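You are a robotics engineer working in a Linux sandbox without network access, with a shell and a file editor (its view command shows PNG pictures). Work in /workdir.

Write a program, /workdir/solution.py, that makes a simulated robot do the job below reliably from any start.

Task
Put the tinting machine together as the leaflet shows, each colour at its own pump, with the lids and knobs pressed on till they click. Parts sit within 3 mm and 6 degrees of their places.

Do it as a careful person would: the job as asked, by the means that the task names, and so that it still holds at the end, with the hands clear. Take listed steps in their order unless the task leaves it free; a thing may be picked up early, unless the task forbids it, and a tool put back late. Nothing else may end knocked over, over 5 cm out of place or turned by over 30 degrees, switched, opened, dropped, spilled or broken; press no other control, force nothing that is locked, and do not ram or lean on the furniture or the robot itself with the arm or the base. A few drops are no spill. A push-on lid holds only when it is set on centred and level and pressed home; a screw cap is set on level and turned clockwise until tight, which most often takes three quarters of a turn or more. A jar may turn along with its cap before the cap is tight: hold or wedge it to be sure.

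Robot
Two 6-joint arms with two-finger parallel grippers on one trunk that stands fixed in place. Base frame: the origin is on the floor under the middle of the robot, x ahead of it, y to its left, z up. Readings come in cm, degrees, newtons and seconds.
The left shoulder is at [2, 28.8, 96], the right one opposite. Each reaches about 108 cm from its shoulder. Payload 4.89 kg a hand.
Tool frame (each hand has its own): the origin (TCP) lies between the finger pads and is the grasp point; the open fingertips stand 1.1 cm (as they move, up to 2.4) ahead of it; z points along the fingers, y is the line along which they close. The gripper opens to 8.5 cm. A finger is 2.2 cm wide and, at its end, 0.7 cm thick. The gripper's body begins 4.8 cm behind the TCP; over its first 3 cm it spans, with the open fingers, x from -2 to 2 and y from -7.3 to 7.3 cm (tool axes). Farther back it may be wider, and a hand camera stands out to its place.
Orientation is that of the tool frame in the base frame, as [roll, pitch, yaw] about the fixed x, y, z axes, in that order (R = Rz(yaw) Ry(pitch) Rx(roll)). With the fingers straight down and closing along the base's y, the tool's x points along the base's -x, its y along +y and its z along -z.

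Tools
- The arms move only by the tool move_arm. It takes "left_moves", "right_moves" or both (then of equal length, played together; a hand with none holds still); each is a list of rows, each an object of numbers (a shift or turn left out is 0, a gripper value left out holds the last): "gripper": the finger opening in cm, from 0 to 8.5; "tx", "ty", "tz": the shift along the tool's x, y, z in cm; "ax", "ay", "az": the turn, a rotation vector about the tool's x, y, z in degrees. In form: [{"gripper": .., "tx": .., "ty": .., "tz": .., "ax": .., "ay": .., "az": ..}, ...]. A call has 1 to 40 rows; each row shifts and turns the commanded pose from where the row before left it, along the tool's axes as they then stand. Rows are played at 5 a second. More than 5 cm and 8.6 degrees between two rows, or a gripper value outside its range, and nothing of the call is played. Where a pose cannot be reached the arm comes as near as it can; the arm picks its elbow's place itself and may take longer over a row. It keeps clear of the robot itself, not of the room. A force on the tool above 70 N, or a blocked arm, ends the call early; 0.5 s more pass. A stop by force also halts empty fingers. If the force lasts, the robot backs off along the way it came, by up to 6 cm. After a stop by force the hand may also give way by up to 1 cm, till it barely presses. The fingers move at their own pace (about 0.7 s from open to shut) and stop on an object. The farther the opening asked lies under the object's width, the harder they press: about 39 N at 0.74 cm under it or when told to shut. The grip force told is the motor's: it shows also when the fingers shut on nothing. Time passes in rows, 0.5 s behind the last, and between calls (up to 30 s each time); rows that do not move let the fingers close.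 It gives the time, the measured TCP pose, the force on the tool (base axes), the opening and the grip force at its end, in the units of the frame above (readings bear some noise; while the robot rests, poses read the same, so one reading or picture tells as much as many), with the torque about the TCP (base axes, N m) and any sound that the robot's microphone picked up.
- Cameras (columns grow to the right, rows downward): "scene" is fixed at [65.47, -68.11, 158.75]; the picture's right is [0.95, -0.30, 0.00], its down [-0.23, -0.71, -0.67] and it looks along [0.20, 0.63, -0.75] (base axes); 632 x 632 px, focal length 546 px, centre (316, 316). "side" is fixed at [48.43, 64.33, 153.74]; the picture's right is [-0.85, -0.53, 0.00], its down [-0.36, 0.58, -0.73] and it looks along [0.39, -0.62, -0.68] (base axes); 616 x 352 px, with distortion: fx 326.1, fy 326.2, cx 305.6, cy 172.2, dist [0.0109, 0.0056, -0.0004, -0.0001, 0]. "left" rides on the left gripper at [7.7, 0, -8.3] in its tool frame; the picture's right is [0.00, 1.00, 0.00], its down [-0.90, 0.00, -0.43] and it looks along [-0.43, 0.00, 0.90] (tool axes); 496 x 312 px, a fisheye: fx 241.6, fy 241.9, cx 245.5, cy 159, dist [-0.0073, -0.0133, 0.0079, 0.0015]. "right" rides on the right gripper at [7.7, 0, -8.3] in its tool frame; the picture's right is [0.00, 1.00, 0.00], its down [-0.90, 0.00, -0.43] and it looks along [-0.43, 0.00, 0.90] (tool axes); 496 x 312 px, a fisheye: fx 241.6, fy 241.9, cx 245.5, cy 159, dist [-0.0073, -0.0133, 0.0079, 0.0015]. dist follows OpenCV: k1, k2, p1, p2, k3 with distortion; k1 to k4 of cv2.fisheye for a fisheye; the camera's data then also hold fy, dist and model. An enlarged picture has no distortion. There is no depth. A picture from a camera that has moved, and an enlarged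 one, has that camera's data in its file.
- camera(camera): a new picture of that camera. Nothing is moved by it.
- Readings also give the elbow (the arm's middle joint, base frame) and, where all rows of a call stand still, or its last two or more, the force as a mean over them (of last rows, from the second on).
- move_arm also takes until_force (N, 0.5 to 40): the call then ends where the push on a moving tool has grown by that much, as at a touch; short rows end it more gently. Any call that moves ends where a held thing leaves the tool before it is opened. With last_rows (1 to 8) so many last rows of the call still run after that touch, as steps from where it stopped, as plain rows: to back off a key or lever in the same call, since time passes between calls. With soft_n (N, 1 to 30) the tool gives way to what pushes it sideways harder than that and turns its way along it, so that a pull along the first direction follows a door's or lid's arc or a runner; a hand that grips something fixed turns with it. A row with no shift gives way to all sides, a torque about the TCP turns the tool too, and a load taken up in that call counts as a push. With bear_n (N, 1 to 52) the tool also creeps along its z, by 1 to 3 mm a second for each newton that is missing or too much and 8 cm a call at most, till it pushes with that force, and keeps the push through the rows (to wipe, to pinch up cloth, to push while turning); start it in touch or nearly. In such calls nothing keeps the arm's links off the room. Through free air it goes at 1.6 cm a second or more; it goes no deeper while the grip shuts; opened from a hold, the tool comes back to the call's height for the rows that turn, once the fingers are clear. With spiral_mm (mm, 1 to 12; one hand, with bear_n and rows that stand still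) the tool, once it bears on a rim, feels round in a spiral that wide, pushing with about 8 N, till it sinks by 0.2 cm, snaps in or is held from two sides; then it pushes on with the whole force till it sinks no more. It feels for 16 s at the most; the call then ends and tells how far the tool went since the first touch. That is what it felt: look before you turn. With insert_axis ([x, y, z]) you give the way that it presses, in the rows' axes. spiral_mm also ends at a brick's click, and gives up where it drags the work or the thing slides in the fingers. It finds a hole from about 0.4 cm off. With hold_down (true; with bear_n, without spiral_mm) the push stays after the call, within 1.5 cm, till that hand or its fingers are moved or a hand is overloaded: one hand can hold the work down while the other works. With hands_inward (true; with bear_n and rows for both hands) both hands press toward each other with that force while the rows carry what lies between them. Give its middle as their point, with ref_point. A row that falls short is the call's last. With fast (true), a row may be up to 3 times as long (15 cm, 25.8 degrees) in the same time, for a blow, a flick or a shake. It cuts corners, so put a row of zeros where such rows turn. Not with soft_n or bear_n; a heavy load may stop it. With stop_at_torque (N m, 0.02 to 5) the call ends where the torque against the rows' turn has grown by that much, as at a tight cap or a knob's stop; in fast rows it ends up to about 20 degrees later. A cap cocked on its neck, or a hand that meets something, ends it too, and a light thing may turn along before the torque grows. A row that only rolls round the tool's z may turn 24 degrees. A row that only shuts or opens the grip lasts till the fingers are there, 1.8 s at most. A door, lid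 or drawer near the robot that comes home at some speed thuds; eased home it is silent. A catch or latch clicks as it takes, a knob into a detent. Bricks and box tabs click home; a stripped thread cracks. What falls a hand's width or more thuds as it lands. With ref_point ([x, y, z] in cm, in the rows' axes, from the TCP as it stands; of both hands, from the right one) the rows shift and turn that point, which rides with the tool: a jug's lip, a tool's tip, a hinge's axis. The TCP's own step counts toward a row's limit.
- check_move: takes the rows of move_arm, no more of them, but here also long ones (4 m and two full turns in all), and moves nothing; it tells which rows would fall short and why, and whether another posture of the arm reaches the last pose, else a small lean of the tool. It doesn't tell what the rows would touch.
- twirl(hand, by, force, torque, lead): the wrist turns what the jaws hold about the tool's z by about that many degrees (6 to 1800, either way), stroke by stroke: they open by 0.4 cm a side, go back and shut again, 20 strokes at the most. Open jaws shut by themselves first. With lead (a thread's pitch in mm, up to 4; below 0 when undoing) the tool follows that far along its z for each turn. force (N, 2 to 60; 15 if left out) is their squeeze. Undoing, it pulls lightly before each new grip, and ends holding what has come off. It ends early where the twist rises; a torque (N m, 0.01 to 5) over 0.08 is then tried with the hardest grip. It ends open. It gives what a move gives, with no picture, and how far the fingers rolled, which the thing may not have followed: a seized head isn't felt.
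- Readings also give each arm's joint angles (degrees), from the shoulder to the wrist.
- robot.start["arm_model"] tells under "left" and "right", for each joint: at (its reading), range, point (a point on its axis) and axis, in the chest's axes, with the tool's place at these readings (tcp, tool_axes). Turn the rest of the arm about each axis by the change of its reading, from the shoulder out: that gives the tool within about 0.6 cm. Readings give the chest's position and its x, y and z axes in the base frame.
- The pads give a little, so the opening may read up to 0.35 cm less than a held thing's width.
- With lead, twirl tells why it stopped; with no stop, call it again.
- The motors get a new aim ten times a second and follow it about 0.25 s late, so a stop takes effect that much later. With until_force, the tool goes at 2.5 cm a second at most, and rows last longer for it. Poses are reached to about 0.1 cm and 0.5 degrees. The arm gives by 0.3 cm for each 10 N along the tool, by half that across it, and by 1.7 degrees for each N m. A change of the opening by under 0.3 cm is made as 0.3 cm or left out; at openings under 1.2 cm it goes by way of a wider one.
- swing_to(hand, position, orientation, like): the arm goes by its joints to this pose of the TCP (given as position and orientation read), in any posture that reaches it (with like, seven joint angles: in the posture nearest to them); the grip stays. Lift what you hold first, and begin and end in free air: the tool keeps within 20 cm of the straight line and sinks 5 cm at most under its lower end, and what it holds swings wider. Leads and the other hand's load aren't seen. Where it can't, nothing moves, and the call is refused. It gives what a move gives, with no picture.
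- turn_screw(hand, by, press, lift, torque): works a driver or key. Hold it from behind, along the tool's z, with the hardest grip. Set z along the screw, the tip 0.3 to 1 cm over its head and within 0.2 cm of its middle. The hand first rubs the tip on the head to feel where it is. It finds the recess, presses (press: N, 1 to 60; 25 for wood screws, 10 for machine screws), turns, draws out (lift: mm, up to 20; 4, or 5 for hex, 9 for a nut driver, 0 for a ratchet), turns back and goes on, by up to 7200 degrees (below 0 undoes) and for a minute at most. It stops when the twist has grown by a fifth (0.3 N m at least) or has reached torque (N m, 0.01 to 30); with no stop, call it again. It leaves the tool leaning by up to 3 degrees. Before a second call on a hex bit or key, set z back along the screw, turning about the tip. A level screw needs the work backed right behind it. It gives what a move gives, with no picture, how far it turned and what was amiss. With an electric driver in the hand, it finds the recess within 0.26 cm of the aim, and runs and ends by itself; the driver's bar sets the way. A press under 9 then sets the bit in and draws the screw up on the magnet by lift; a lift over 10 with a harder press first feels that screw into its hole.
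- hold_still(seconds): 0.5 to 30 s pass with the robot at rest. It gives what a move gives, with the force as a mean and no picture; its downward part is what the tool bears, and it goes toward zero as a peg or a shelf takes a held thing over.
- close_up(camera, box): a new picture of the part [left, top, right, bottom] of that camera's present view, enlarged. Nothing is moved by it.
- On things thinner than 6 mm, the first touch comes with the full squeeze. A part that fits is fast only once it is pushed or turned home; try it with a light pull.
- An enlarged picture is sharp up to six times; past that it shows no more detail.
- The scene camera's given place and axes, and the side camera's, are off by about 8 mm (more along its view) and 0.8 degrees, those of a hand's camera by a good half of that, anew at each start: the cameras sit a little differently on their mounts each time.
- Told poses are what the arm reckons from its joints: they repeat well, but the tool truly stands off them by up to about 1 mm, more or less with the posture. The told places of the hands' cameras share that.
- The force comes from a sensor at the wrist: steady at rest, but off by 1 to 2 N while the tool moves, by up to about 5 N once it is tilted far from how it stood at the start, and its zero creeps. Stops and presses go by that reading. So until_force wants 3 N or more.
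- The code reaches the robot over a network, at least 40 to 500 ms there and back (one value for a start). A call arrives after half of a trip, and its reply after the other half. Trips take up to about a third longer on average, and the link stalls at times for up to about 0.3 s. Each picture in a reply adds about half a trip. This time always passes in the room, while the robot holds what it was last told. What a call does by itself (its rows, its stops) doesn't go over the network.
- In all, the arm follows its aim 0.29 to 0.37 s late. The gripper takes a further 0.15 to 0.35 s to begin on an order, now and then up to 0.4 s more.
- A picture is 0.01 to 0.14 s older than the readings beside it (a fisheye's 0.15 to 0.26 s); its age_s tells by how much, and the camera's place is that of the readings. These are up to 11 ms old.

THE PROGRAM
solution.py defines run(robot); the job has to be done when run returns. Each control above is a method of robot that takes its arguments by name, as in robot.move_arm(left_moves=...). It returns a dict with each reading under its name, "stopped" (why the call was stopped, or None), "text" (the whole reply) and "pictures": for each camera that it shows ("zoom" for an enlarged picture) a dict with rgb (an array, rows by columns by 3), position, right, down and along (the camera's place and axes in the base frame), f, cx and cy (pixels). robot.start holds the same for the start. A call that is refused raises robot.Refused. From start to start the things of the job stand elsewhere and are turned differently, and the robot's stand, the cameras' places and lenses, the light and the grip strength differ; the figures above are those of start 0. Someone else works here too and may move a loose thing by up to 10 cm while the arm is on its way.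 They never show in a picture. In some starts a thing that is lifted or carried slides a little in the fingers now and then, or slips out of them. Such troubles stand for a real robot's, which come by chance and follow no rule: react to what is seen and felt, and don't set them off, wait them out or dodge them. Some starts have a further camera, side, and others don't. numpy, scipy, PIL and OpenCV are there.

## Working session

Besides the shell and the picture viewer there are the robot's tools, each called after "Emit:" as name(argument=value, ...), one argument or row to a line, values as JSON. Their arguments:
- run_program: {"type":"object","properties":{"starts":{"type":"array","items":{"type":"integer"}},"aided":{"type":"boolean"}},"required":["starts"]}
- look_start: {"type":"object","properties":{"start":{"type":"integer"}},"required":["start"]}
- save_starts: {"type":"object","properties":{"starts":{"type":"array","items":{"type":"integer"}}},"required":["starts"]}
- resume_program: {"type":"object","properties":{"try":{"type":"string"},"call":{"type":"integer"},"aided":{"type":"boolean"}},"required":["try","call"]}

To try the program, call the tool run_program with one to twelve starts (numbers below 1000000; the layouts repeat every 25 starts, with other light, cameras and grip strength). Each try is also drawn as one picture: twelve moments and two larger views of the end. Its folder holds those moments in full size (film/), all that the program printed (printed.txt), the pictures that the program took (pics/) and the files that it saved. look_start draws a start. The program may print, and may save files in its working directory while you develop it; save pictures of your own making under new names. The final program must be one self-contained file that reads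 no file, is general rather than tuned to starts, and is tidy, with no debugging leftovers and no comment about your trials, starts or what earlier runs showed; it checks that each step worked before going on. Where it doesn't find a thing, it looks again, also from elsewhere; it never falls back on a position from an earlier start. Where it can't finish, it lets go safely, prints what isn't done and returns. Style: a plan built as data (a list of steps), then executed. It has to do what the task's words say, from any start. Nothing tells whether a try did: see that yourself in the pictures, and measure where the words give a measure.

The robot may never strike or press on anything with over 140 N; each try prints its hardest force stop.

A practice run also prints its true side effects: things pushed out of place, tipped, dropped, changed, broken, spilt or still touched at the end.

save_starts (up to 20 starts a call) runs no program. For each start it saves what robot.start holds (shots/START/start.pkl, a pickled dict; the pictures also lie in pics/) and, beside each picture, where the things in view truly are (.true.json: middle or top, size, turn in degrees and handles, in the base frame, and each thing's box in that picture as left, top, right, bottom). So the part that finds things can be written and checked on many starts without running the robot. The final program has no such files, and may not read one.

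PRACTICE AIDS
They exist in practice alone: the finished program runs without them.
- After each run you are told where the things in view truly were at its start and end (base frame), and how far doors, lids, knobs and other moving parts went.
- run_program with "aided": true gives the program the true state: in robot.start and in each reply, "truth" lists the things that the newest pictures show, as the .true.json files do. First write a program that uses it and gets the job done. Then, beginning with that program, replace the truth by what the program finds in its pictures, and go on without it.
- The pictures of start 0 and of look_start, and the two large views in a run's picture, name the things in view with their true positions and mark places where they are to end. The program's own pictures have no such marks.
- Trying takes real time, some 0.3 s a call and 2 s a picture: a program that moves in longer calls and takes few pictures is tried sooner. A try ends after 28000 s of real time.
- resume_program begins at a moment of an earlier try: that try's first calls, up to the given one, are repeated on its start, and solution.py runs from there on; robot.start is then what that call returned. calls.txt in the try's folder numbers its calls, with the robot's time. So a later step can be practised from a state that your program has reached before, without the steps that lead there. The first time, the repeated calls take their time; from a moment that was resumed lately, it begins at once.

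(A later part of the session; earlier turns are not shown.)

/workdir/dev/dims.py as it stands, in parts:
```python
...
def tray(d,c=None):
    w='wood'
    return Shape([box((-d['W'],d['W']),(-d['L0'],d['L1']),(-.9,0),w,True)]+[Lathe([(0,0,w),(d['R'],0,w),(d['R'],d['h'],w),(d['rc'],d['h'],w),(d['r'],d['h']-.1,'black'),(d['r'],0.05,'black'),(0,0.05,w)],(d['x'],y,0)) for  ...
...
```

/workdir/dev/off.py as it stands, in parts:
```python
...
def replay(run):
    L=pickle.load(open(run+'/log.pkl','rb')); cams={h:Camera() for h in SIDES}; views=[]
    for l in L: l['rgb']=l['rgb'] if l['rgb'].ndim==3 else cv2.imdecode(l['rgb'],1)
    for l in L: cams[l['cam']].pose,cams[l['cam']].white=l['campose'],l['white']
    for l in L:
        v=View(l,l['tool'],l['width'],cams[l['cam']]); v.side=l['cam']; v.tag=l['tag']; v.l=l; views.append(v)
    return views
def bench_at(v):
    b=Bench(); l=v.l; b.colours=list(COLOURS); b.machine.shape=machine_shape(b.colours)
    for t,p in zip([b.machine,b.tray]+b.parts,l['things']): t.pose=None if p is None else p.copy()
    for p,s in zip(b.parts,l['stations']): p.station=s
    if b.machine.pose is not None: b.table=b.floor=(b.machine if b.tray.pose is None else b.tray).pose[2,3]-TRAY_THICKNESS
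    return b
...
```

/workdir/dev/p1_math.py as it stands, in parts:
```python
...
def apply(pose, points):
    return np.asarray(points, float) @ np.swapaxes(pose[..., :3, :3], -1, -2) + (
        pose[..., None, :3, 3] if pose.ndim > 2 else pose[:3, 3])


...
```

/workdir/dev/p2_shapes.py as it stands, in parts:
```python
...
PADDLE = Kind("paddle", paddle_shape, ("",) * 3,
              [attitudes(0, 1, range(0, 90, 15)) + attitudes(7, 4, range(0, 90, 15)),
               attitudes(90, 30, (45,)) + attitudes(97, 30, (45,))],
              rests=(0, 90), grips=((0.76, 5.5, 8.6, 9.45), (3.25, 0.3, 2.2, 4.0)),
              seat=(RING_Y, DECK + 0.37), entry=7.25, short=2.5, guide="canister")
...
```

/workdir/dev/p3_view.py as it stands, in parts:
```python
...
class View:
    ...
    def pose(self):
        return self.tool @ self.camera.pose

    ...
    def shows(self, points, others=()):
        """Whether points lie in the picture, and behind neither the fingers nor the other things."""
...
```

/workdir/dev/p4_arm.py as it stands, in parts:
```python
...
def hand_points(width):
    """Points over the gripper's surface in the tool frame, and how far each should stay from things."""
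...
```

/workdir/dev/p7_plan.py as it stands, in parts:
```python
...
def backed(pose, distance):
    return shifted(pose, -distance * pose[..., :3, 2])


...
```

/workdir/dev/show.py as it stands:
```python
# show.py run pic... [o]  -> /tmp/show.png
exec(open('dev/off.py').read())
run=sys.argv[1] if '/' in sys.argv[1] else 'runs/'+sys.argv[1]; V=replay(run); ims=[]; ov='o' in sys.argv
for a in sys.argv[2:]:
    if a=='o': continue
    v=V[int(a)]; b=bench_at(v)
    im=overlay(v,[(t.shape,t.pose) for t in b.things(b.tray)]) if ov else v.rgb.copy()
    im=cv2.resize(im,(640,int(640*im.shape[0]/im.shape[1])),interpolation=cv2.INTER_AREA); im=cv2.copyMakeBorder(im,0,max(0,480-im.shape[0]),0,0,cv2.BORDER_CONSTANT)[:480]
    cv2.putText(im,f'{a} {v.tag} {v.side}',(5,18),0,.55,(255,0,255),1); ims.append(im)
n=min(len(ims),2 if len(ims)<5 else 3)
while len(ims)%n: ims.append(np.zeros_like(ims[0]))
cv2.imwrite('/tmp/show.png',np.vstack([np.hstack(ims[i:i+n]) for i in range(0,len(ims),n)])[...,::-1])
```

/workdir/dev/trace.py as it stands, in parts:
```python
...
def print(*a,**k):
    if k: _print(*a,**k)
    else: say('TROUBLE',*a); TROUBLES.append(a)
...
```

View /tmp/show.png

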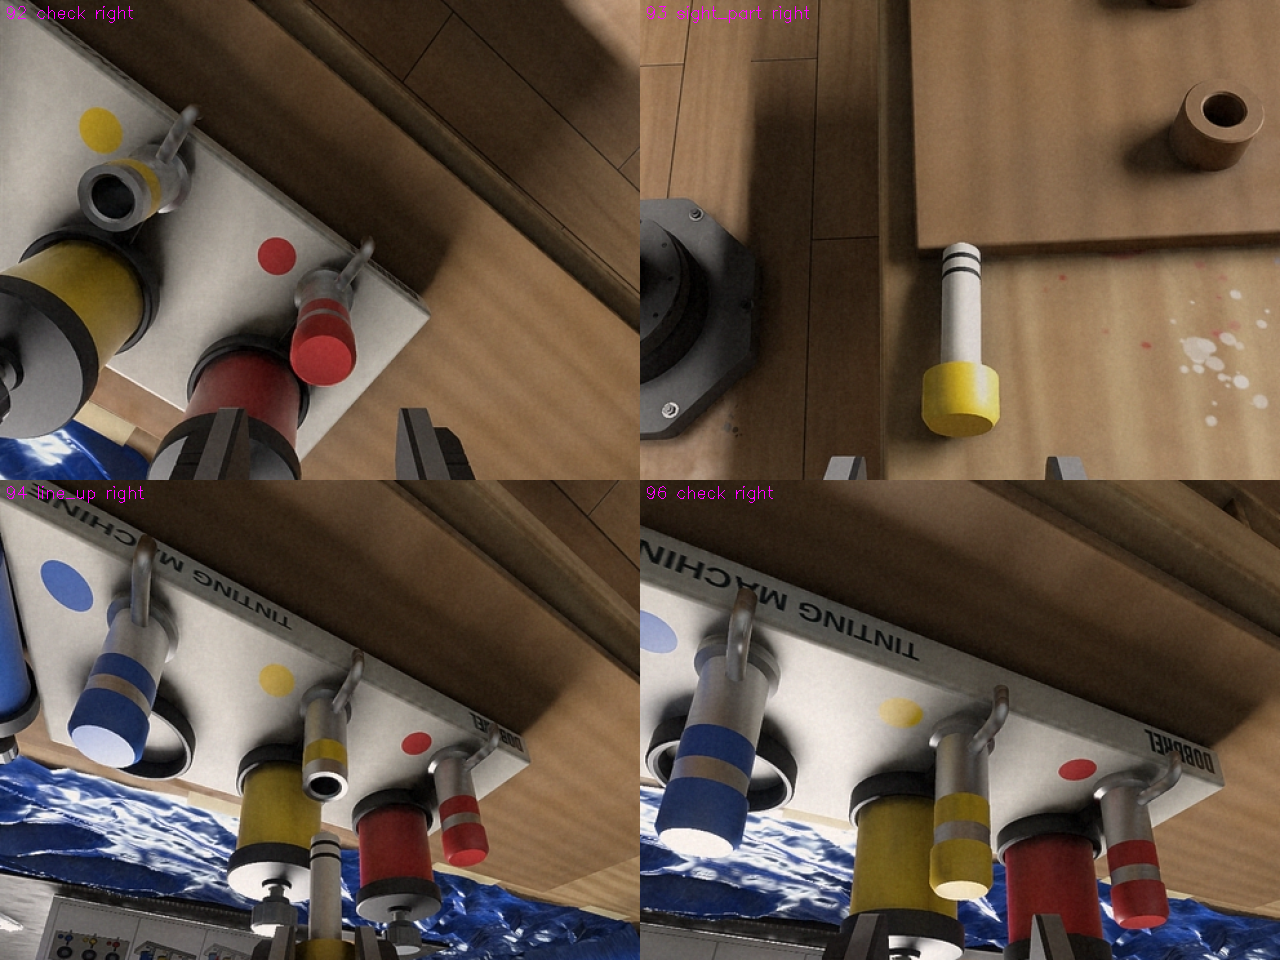

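```bash
cd /workdir; grep -n "plunger" runs/016_start104/trace.txt | head -8 | cut -c1-140; python3 - <<'EOF'
exec(open('dev/off.py').read())
V=replay('runs/016_start104'); p=np.array([81,-8.3,81.3])
print([k for k,v in enumerate(V[:110]) if v.tag=='look' and v.shows(p[None])[0]])
V=replay('runs/016_start124'); v=V[57]; b=bench_at(v); t=backed(v.tool,-6); print(b.table,b.tray.pose[:3,3],t)
pts=apply(t,hand_points(2.4)[0]); k=np.argsort(pts[:,2])[:3]; print(pts[k]); P=[p for p in b.parts if p.kind is PADDLE and p.station is None][0]; print(apply(P.pose,[[0,0,0],[0,0,9.7]]))
EOF
python3 dev/show.py 016_start124 54 55 56 57 ; cp /tmp/show.png /tmp/a.png;  python3 dev/show.py 016_start104 5 6 15 16
```

```text
1:  69.9   SEARCH EVERYWHERE ['blue plunger']
139: 804.4   locate red plunger [ 55.74 -12.2   84.22]
141: 812.1   locate yellow plunger [ 57.58 -49.47  83.33]
143: 823.7   locate blue plunger False
144: 823.7   SEARCH EVERYWHERE ['blue plunger']
145: 864.7 TROUBLE mount plunger 1 of 3: a plunger was not found
146: 871.5   locate blue plunger False
147: 871.5   SEARCH EVERYWHERE ['blue plunger']
[0, 1, 2, 3, 4, 5, 6, 7, 11, 12, 13, 14, 15, 16, 17, 21, 22, 27, 28, 57, 61, 62, 67, 102, 103, 108, 109]
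79.93742876741753 [76.6   2.01 80.84] [[ -0.7    0.71   0.03  95.78]
 [  0.65   0.62   0.44 -23.44]
 [  0.29   0.33  -0.9   84.18]
 [  0.     0.     0.     1.  ]]
[[ 95.22 -24.33  80.99]
 [ 95.06 -24.18  81.06]
 [ 95.36 -24.2   81.06]]
[[ 89.92 -15.68  82.09]
 [ 96.18 -23.08  82.46]]
```

```bash
cd /workdir; wc -l dev/p*.py; cat dev/mk.sh; ls runs | tail -30
```

```text
   95 dev/p1_math.py
  284 dev/p2_shapes.py
  212 dev/p3_view.py
  209 dev/p4_arm.py
  145 dev/p5_find.py
  203 dev/p6_bench.py
  196 dev/p7_plan.py
  377 dev/p8_job.py
 1721 total
#!/bin/bash
# mk.sh [trace]: builds solution.py
cd /workdir/dev; cat p1_math.py p2_shapes.py p3_view.py p4_arm.py p5_find.py p6_bench.py p7_plan.py p8_job.py > ../solution.py
[ -n "$1" ] && cat trace.py >> ../solution.py
python -m py_compile ../solution.py && python -m pyflakes ../solution.py 2>/dev/null; wc -l ../solution.py
012_start14
012_start15
012_start18
012_start19
012_start2
012_start24
012_start4
012_start6
012_start9
013_start21
013_start8
014_start21
014_start6
014_start7
014_start8
015_start100
015_start101
015_start102
015_start106
015_start110
015_start119
016_start103
016_start104
016_start105
016_start109
016_start114
016_start124
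016_start125
016_start126
016_start127
```

```bash
cd /workdir; cat dev/p1_math.py dev/p2_shapes.py
```

```text
"""Assembles the tinting machine: canisters, paddles, lids, knobs, plungers.

Lengths are in cm, angles in degrees, forces in N. A pose is a 4 x 4 matrix in the base frame.
Every part's own frame has its origin in the middle of its foot and z along its axis.
"""
import functools
import itertools
from dataclasses import dataclass, field

import cv2
import numpy as np
from scipy import ndimage
from scipy.spatial.transform import Rotation

UP = np.array([0.0, 0.0, 1.0])
SIDES = ("left", "right")
COLOURS = ("red", "yellow", "blue")


class Trouble(Exception):
    """A step did not work out as planned."""


# ------------------------------------------------------------------ geometry

def unit(v):
    v = np.asarray(v, float)
    return v / np.maximum(np.linalg.norm(v, axis=-1, keepdims=True), 1e-9)


def turn(vector):
    """Rotation matrix of a rotation vector in degrees."""
    return Rotation.from_rotvec(vector, degrees=True).as_matrix()


def turn_vector(matrix):
    return Rotation.from_matrix(matrix).as_rotvec(degrees=True)


def angle_between(a, b):
    return np.degrees(np.arccos(np.clip(np.sum(unit(a) * unit(b), -1), -1, 1)))


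def heading(degrees):
    a = np.radians(degrees)
    return np.stack([np.cos(a), np.sin(a), np.zeros_like(a)], -1)


def frame(position=(0, 0, 0), axes=np.eye(3)):
    shape = np.broadcast_shapes(np.shape(position)[:-1], np.shape(axes)[:-2])
    pose = np.zeros(shape + (4, 4))
    pose[..., :3, :3], pose[..., :3, 3], pose[..., 3, 3] = axes, position, 1
    return pose


def axes_from(z, x):
    """Right-handed axes with the given z, and x as near to the given one as can be."""
    z, x = np.broadcast_arrays(unit(z), x)
    y = unit(np.cross(z, x))
    return np.stack([np.cross(y, z), y, z], -1)


def inverse(pose):
    return np.linalg.inv(pose)


def apply(pose, points):
    return np.asarray(points, float) @ np.swapaxes(pose[..., :3, :3], -1, -2) + (
        pose[..., None, :3, 3] if pose.ndim > 2 else pose[:3, 3])


def shifted(pose, shift):
    moved = pose.copy()
    moved[..., :3, 3] += shift
    return moved


def gap(a, b):
    """Distance and angle between two poses."""
    return np.linalg.norm(a[:3, 3] - b[:3, 3]), np.linalg.norm(turn_vector(a[:3, :3].T @ b[:3, :3]))


def straight(a, b, count):
    """Poses on the straight way from a (left out) to b."""
    t = np.linspace(0, 1, count + 1)[1:, None]
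    spin = turn_vector(a[:3, :3].T @ b[:3, :3])
    return frame(a[:3, 3] + t * (b[:3, 3] - a[:3, 3]), a[:3, :3] @ turn(t * spin))


def leaning(azimuth, lean):
    """Tool axes that point down, leaned toward the azimuth; the camera is on the side behind."""
    azimuth, lean = np.broadcast_arrays(np.asarray(azimuth, float), np.radians(lean))
    ahead, lean = heading(azimuth), lean[..., None]
    return axes_from(ahead * np.sin(lean) - UP * np.cos(lean), -ahead * np.cos(lean) - UP * np.sin(lean))


# ------------------------------------------------------------------ solids

@dataclass
class Lines:
    """Samples along the edges of a solid, as seen from one eye point."""
    points: np.ndarray
    along: np.ndarray     # the edge's direction
    out: np.ndarray       # a direction that leads out of the solid
    strong: np.ndarray    # an outline, not just a crease or a change of paint
    paint: np.ndarray     # the paint inside an outline, else ""

    def __getitem__(self, keep):
        return Lines(*(column[keep] for column in vars(self).values()))

    @staticmethod
    def join(pieces):
        return Lines(*map(np.concatenate, zip(*(vars(piece).values() for piece in pieces))))


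class Lathe:
    """A solid of revolution. Its profile is rows of (r, z, paint of the face that follows)."""

    def __init__(self, profile, at=(0, 0, 0), seen=True):
        self.at, self.seen = np.array(at, float), seen
        self.rz = np.array([row[:2] for row in profile], float)
        self.paint = np.array([row[2] for row in profile[:-1]])
        self.step = np.diff(self.rz, axis=0)
        self.length = np.linalg.norm(self.step, axis=1)
        self.normal = unit(self.step[:, ::-1] * [1, -1])
        corners = np.flatnonzero(self.rz[1:-1, 0] > 0) + 1
        counts = np.clip(np.round(self.rz[corners, 0] * 22).astype(int), 14, 48)
        self.corner = np.repeat(corners, counts)
        self.corner_way = heading(np.concatenate([np.arange(n) * 360 / n for n in counts]))
        sides = np.flatnonzero(np.abs(self.step[:, 1]) > 0.2)
        counts = np.ceil(self.length[sides] / 0.31).astype(int)
        self.side = np.repeat(sides, counts)
        self.side_part = np.concatenate([[]] + [(np.arange(n) + 0.5) / n for n in counts])

    def _spin(self, rz, way):
        return rz[:, :1] * way + rz[:, 1:] * UP

    def lines(self, eye):
        eye, k, way = eye - self.at, self.corner, self.corner_way
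        points = self._spin(self.rz[k], way)
        normals = [self._spin(self.normal[k + d], way) for d in (-1, 0)]
        before, after = (np.sum(n * (eye - points), 1) > 0 for n in normals)
        outline = before != after
        paint = np.where(outline, self.paint[np.where(before, k - 1, k)], "")
        pieces = [Lines(points + self.at, np.cross(UP, way), unit(sum(normals)), outline, paint)[before | after]]
        k = self.side
        rz, normal = self.rz[k] + self.side_part[:, None] * self.step[k], self.normal[k]
        cosine = (rz[:, 0] - normal[:, 1] * (eye[2] - rz[:, 1]) / normal[:, 0]) / max(np.hypot(*eye[:2]), 1e-6)
        for sign in (-1, 1):
            way = heading(np.degrees(np.arctan2(eye[1], eye[0]) + sign * np.arccos(np.clip(cosine, -1, 1))))
            pieces.append(Lines(self._spin(rz, way) + self.at, unit(self._spin(self.step[k], way)),
                                self._spin(normal, way), np.ones(len(k), bool), self.paint[k])
                          [(np.abs(cosine) < 1) & (normal[:, 0] > 0)])
        return Lines.join(pieces)

    def hides(self, points, eye):
        """Whether the solid lies between the points and the eye."""
        p, d = (points - self.at)[:, None], (eye - points)[:, None]
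        (r, z), (dr, dz) = self.rz[:-1].T, self.step.T
        dz = np.where(np.abs(dz) < 1e-3, 1e-3, dz)
        r0, r1 = r + (p[..., 2] - z) * dr / dz, d[..., 2] * dr / dz
        a = d[..., 0] ** 2 + d[..., 1] ** 2 - r1 ** 2
        b = p[..., 0] * d[..., 0] + p[..., 1] * d[..., 1] - r0 * r1
        square = b * b - a * (p[..., 0] ** 2 + p[..., 1] ** 2 - r0 ** 2)
        hidden = np.zeros(len(points), bool)
        for sign in (-1, 1):
            t = (sign * np.sqrt(np.maximum(square, 0)) - b) / np.where(a == 0, 1e-9, a)
            part = (p[..., 2] + t * d[..., 2] - z) / dz
            hidden |= np.any((square > 0) & (t > 0) & (t < 1) & (part >= 0) & (part <= 1), 1)
        return hidden

    def skin(self, spacing):
        """Points spread over the surface, their normals and their paints."""
        area = 2 * np.pi * (self.rz[:-1, 0] + self.step[:, 0] / 2) * self.length
        n = np.arange(int(area.sum() / spacing ** 2) + 4) + 0.5
        place = np.interp(n / len(n) * area.sum(), np.r_[0, np.cumsum(area)], np.arange(len(self.rz)))
        k, way = place.astype(int), heading(n * 137.508)
        rz = self.rz[k] + (place - k)[:, None] * self.step[k]
        return self._spin(rz, way) + self.at, self._spin(self.normal[k], way), self.paint[k]

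    def corners(self):
        return np.concatenate([self._spin(self.rz, way) + self.at for way in heading(np.arange(0, 360, 22.5))])

    def distance(self, points):
        """Distance from the profile, taken as filled up to the axis; below zero inside."""
        x, y, z = (points - self.at).T
        sides = np.flatnonzero(self.step[:, 1] > 0)
        (r0, z0), (r1, z1) = self.rz[sides].T[..., None], self.rz[sides + 1].T[..., None]
        radial, axial = np.sqrt(x * x + y * y) - np.maximum(r0, r1), np.maximum(z0 - z, z - z1)
        return np.where((radial > 0) & (axial > 0), np.sqrt(radial ** 2 + axial ** 2), np.maximum(radial, axial)).min(0)


class Prism:
    """A convex outline in the x-z plane, counterclockwise, drawn out along y and then placed."""

    def __init__(self, outline, half, paint, pose=np.eye(4), seen=True):
        self.paint, self.seen = paint, seen
        ring = np.insert(np.array(outline, float), 1, 0, axis=1)
        n, side = len(ring), np.array([0, half, 0.0])
        self.vertices = apply(pose, np.r_[ring - side, ring + side])
        normals = np.r_[unit(np.cross([0, 1, 0], np.roll(ring, -1, 0) - ring)), [[0, -1, 0], [0, 1, 0]]]
        self.normal = normals @ pose[:3, :3].T
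        self.level = (self.vertices @ self.normal.T).max(0)
        edges = np.array([row for k in range(n) for row in (
            (k, (k + 1) % n, k, n), (n + k, n + (k + 1) % n, k, n + 1), (k, n + k, (k - 1) % n, k))])
        start, step = self.vertices[edges[:, 0]], self.vertices[edges[:, 1]] - self.vertices[edges[:, 0]]
        counts = np.round(np.linalg.norm(step, axis=1) ** 0.8 / 0.41).astype(int)
        k = np.repeat(np.arange(len(edges)), counts)
        part = np.concatenate([(np.arange(c) + 0.5) / max(c, 1) for c in counts])
        self.points, self.along, self.faces = start[k] + part[:, None] * step[k], unit(step[k]), edges[k, 2:]

    def lines(self, eye):
        facing = (self.normal @ eye > self.level)[self.faces]
        outline = facing[:, 0] != facing[:, 1]
        return Lines(self.points, self.along, unit(self.normal[self.faces].sum(1)), outline,
                     np.where(outline, self.paint, ""))[facing.any(1)]

    def hides(self, points, eye):
        room, rate = self.level - points @ self.normal.T, (eye - points) @ self.normal.T
        t = room / np.where(rate == 0, 1e-9, rate)
        return np.where(rate < 0, t, 0).max(1).clip(0) < np.where(rate >= 0, t, 1).min(1).clip(None, 1)

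    def skin(self, spacing):
        low, high = self.vertices.min(0), self.vertices.max(0)
        counts = np.ceil((high - low) / spacing).astype(int)
        grid = low + (np.indices(counts).reshape(3, -1).T + 0.5) / counts * (high - low)
        depth = self.level - grid @ self.normal.T
        point, face = np.nonzero((depth < spacing * 0.7) & (depth.min(1, keepdims=True) > 0))
        return (grid[point] + depth[point, face, None] * self.normal[face], self.normal[face],
                np.full(len(face), self.paint))

    def corners(self):
        return self.vertices

    def distance(self, points):
        return (self.normal @ points.T - self.level[:, None]).max(0)


def box(x, y, z, paint="", seen=False):
    """A block given by its ranges along the three axes."""
    outline = [(x[0], z[0]), (x[1], z[0]), (x[1], z[1]), (x[0], z[1])]
    return Prism(outline, (y[1] - y[0]) / 2, paint, frame([0, (y[0] + y[1]) / 2, 0]), seen)


class Shape:
    """A rigid thing made of solids."""

    def __init__(self, solids, spacing=0.6):
        self.solids = solids
        self.corners = np.concatenate([solid.corners() for solid in solids])
        self.middle = (self.corners.min(0) + self.corners.max(0)) / 2
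        self.radius = np.linalg.norm(self.corners - self.middle, axis=1).max()
        self.height = self.corners[:, 2].max()
        self.skin, self.normals, self.paints = map(np.concatenate, zip(*(s.skin(spacing) for s in solids)))

    def hides(self, points, eye):
        ray = unit(eye - points)
        near = np.linalg.norm(np.cross(self.middle - points, ray), axis=1) < self.radius
        hidden = np.zeros(len(points), bool)
        if near.any():
            hidden[near] = np.any([solid.hides(points[near], eye) for solid in self.solids], 0)
        return hidden

    def lines(self, eye):
        lines = Lines.join([solid.lines(eye) for solid in self.solids if solid.seen])
        return lines[~self.hides(lines.points + 0.015 * lines.out + 0.05 * unit(eye - lines.points), eye)]

    def distance(self, points):
        return np.min([solid.distance(points.reshape(-1, 3)) for solid in self.solids], 0).reshape(points.shape[:-1])


def canister_shape(colour):
    return Shape([Lathe([(r, z, colour) for r, z in (
        (0, 0), (2.46, 0), (2.6, 0.14), (2.6, 7.3), (2.52, 7.6), (2.39, 7.6), (2.28, 7.5), (2.28, 0.3), (0, 0.3))])],
        spacing=1.1)


def paddle_shape(_):
    fin = [(-1.91, 0), (1.91, 0), (2.16, 0.3), (2.16, 4.0), (0, 5.29), (-2.16, 4.0), (-2.16, 0.3)]
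    shaft = Lathe([(r, z, "white") for r, z in ((0, 0), (0.38, 0), (0.38, 9.45), (0.26, 9.7), (0, 9.7))])
    return Shape([shaft] + [Prism(fin, 0.14, "white", frame(axes=turn(UP * a))) for a in (0, 90)], spacing=0.7)


def lid_shape(_):
    return Shape([Lathe([(r, z, "black") for r, z in (
        (1.5, 0.9), (2.63, 0.9), (2.63, 0), (2.94, 0), (2.94, 1.1), (2.86, 1.2), (0.89, 1.2), (0.8, 1.5),
        (0.47, 1.5), (0.47, 0.9), (1.5, 0.9))])], spacing=0.8)


def knob_shape(_):
    return Shape([Lathe([(r, z, "grey") for r, z in (
        (0, 1.2), (0.42, 1.2), (0.42, 0.1), (0.52, 0), (0.8, 0), (0.8, 0.4), (1.3, 0.56), (1.3, 1.66),
        (1.15, 1.8), (0, 1.8))])], spacing=0.45)


def plunger_shape(colour):
    return Shape([Lathe([
        (0, 0, "white"), (0.47, 0, "white"), (0.64, 0.15, "white"), (0.64, 0.52, ""), (0.64, 0.69, "white"),
        (0.64, 1.12, ""), (0.64, 1.28, "white"), (0.64, 5, colour), (1.19, 5, colour), (1.19, 6.3, colour),
        (1.01, 6.6, colour), (0, 6.6, colour)])], spacing=0.5)


STATIONS = (-9.0, 0.0, 9.0)
DECK_HALF, DECK, RING_Y, PUMP_Y, PUMP_TOP = np.array([14, 6.2]), 2.62, 2.58, -3.8, 8.22


def dot_place(x):
    return np.array([x + 2.9, -4.0, DECK])


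def machine_shape(colours):
    solids = [box(*np.outer(DECK_HALF, [-1, 1]), (0.3, DECK), "white")]
    for x, colour in zip(STATIONS, colours):
        ring = ((2.9, 0), (3.08, 0), (3.08, 1.1), (2.99, 1.18), (2.79, 1.18), (2.66, 1.0), (2.66, 0), (2.9, 0))
        solids += [
            Lathe([(r, z, "black") for r, z in ring], (x, RING_Y, DECK)),
            Lathe([(0, 0, "steel"), (1.4, 0, "steel"), (1.4, 0.2, "steel"), (1.1, 0.35, "steel"), (1.1, 3.6, colour),
                   (1.1, 4.77, "steel"), (1.1, 5.6, "steel"), (0.77, 5.6, "steel"), (0.65, 5.47, "black"),
                   (0.65, 0.5, "black"), (0, 0.5, "black")], (x, PUMP_Y, DECK)),
            Lathe([(0, 0, "white"), (0.87, 0, colour), (0, 0.02, colour)], dot_place(x)),
            box((x - 0.35, x + 0.35), (-7.5, PUMP_Y), (DECK + 0.3, DECK + 1.7), "steel"),
            box((x - 0.4, x + 0.4), (PUMP_Y, RING_Y - 3), (DECK, DECK + 0.8), "black")]
    return Shape(solids, spacing=1.2)


TRAY_HALF, TRAY_THICKNESS, SOCKETS = np.array([11.2, 40.0]), 0.9, (-20, -28, -36)


def tray_shape():
    """The board that the parts come on; its origin is in the middle of its top."""
    socket = [(0, 0, "wood"), (1.39, 0, "wood"), (1.39, 1.5, "wood"), (0.72, 1.5, "black"), (0.72, 0.05, "black"),
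              (0, 0.05, "black")]
    board = box(*np.outer(TRAY_HALF, [-1, 1]), (-TRAY_THICKNESS, 0), "wood", True)
    return Shape([board] + [Lathe(socket, (-0.2, y, 0)) for y in SOCKETS], spacing=3)



def attitudes(tilt, directions=1, spins=(0,)):
    """Turns that tilt a thing toward so many directions, spun about its own axis."""
    return [turn(UP * a) @ turn([0, tilt, 0]) @ turn(UP * spin)
            for a in np.arange(directions) * 360 / directions for spin in spins]


@dataclass(eq=False)
class Kind:
    """A kind of part: how it is recognised, gripped and mounted."""
    name: str
    make: object           # builds its shape from its colour
    colours: tuple
    turns: list            # the ways it may lie about, in groups that are searched apart
    rests: tuple           # tilts at which it can be set down
    grips: tuple           # stretches of its axis to grip: width, then lowest, best and highest place
    seat: tuple            # y and z of its foot in the machine's frame, once mounted
    entry: float           # how far it travels into or onto its guide
    short: float           # it is in once it has no farther than this to go
    guide: str = ""        # the part that it is threaded into or onto, if not the machine
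    press: tuple = ()      # for a part that clicks: height of the face to press and the finger opening for it

    def seat_pose(self, machine_pose, station):
        return machine_pose @ frame([station, *self.seat])


CANISTER = Kind("canister", canister_shape, COLOURS, [attitudes(0) + attitudes(16, 8), attitudes(90, 16), attitudes(180)],
                rests=(0, 90), grips=((5.2, 1.5, 6.3, 7.3),), seat=(RING_Y, DECK), entry=1.2, short=0.5)
PADDLE = Kind("paddle", paddle_shape, ("",) * 3,
              [attitudes(0, 1, range(0, 90, 15)) + attitudes(7, 4, range(0, 90, 15)),
               attitudes(90, 30, (45,)) + attitudes(97, 30, (45,))],
              rests=(0, 90), grips=((0.76, 5.5, 8.6, 9.45), (3.25, 0.3, 2.2, 4.0)),
              seat=(RING_Y, DECK + 0.37), entry=7.25, short=2.5, guide="canister")
LID = Kind("lid", lid_shape, ("",) * 3, [attitudes(0) + attitudes(14, 6), attitudes(180)],
           rests=(0, 60), grips=((5.88, 0, 0.55, 1.1),), seat=(RING_Y, DECK + 6.85), entry=3.25, short=0.5, guide="paddle",
           press=(1.2, 2.6))
KNOB = Kind("knob", knob_shape, ("",) * 3,
            [[axes] for axes in attitudes(0) + attitudes(45, 8) + attitudes(90, 12) + attitudes(180)],
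            rests=(0, 48, 90), grips=((2.6, 0.56, 1.1, 1.66),), seat=(RING_Y, DECK + 9.08), entry=1.0, short=0.55, guide="paddle",
            press=(1.8, 0.0))
PLUNGER = Kind("plunger", plunger_shape, COLOURS, [attitudes(0), attitudes(80, 24) + attitudes(92, 24), attitudes(180)],
               rests=(84,), grips=((2.38, 5, 5.65, 6.3), (1.28, 0.2, 3.0, 5)), seat=(PUMP_Y, PUMP_TOP - 5), entry=5.0, short=1.5)
KINDS = (CANISTER, PADDLE, LID, KNOB, PLUNGER)
```

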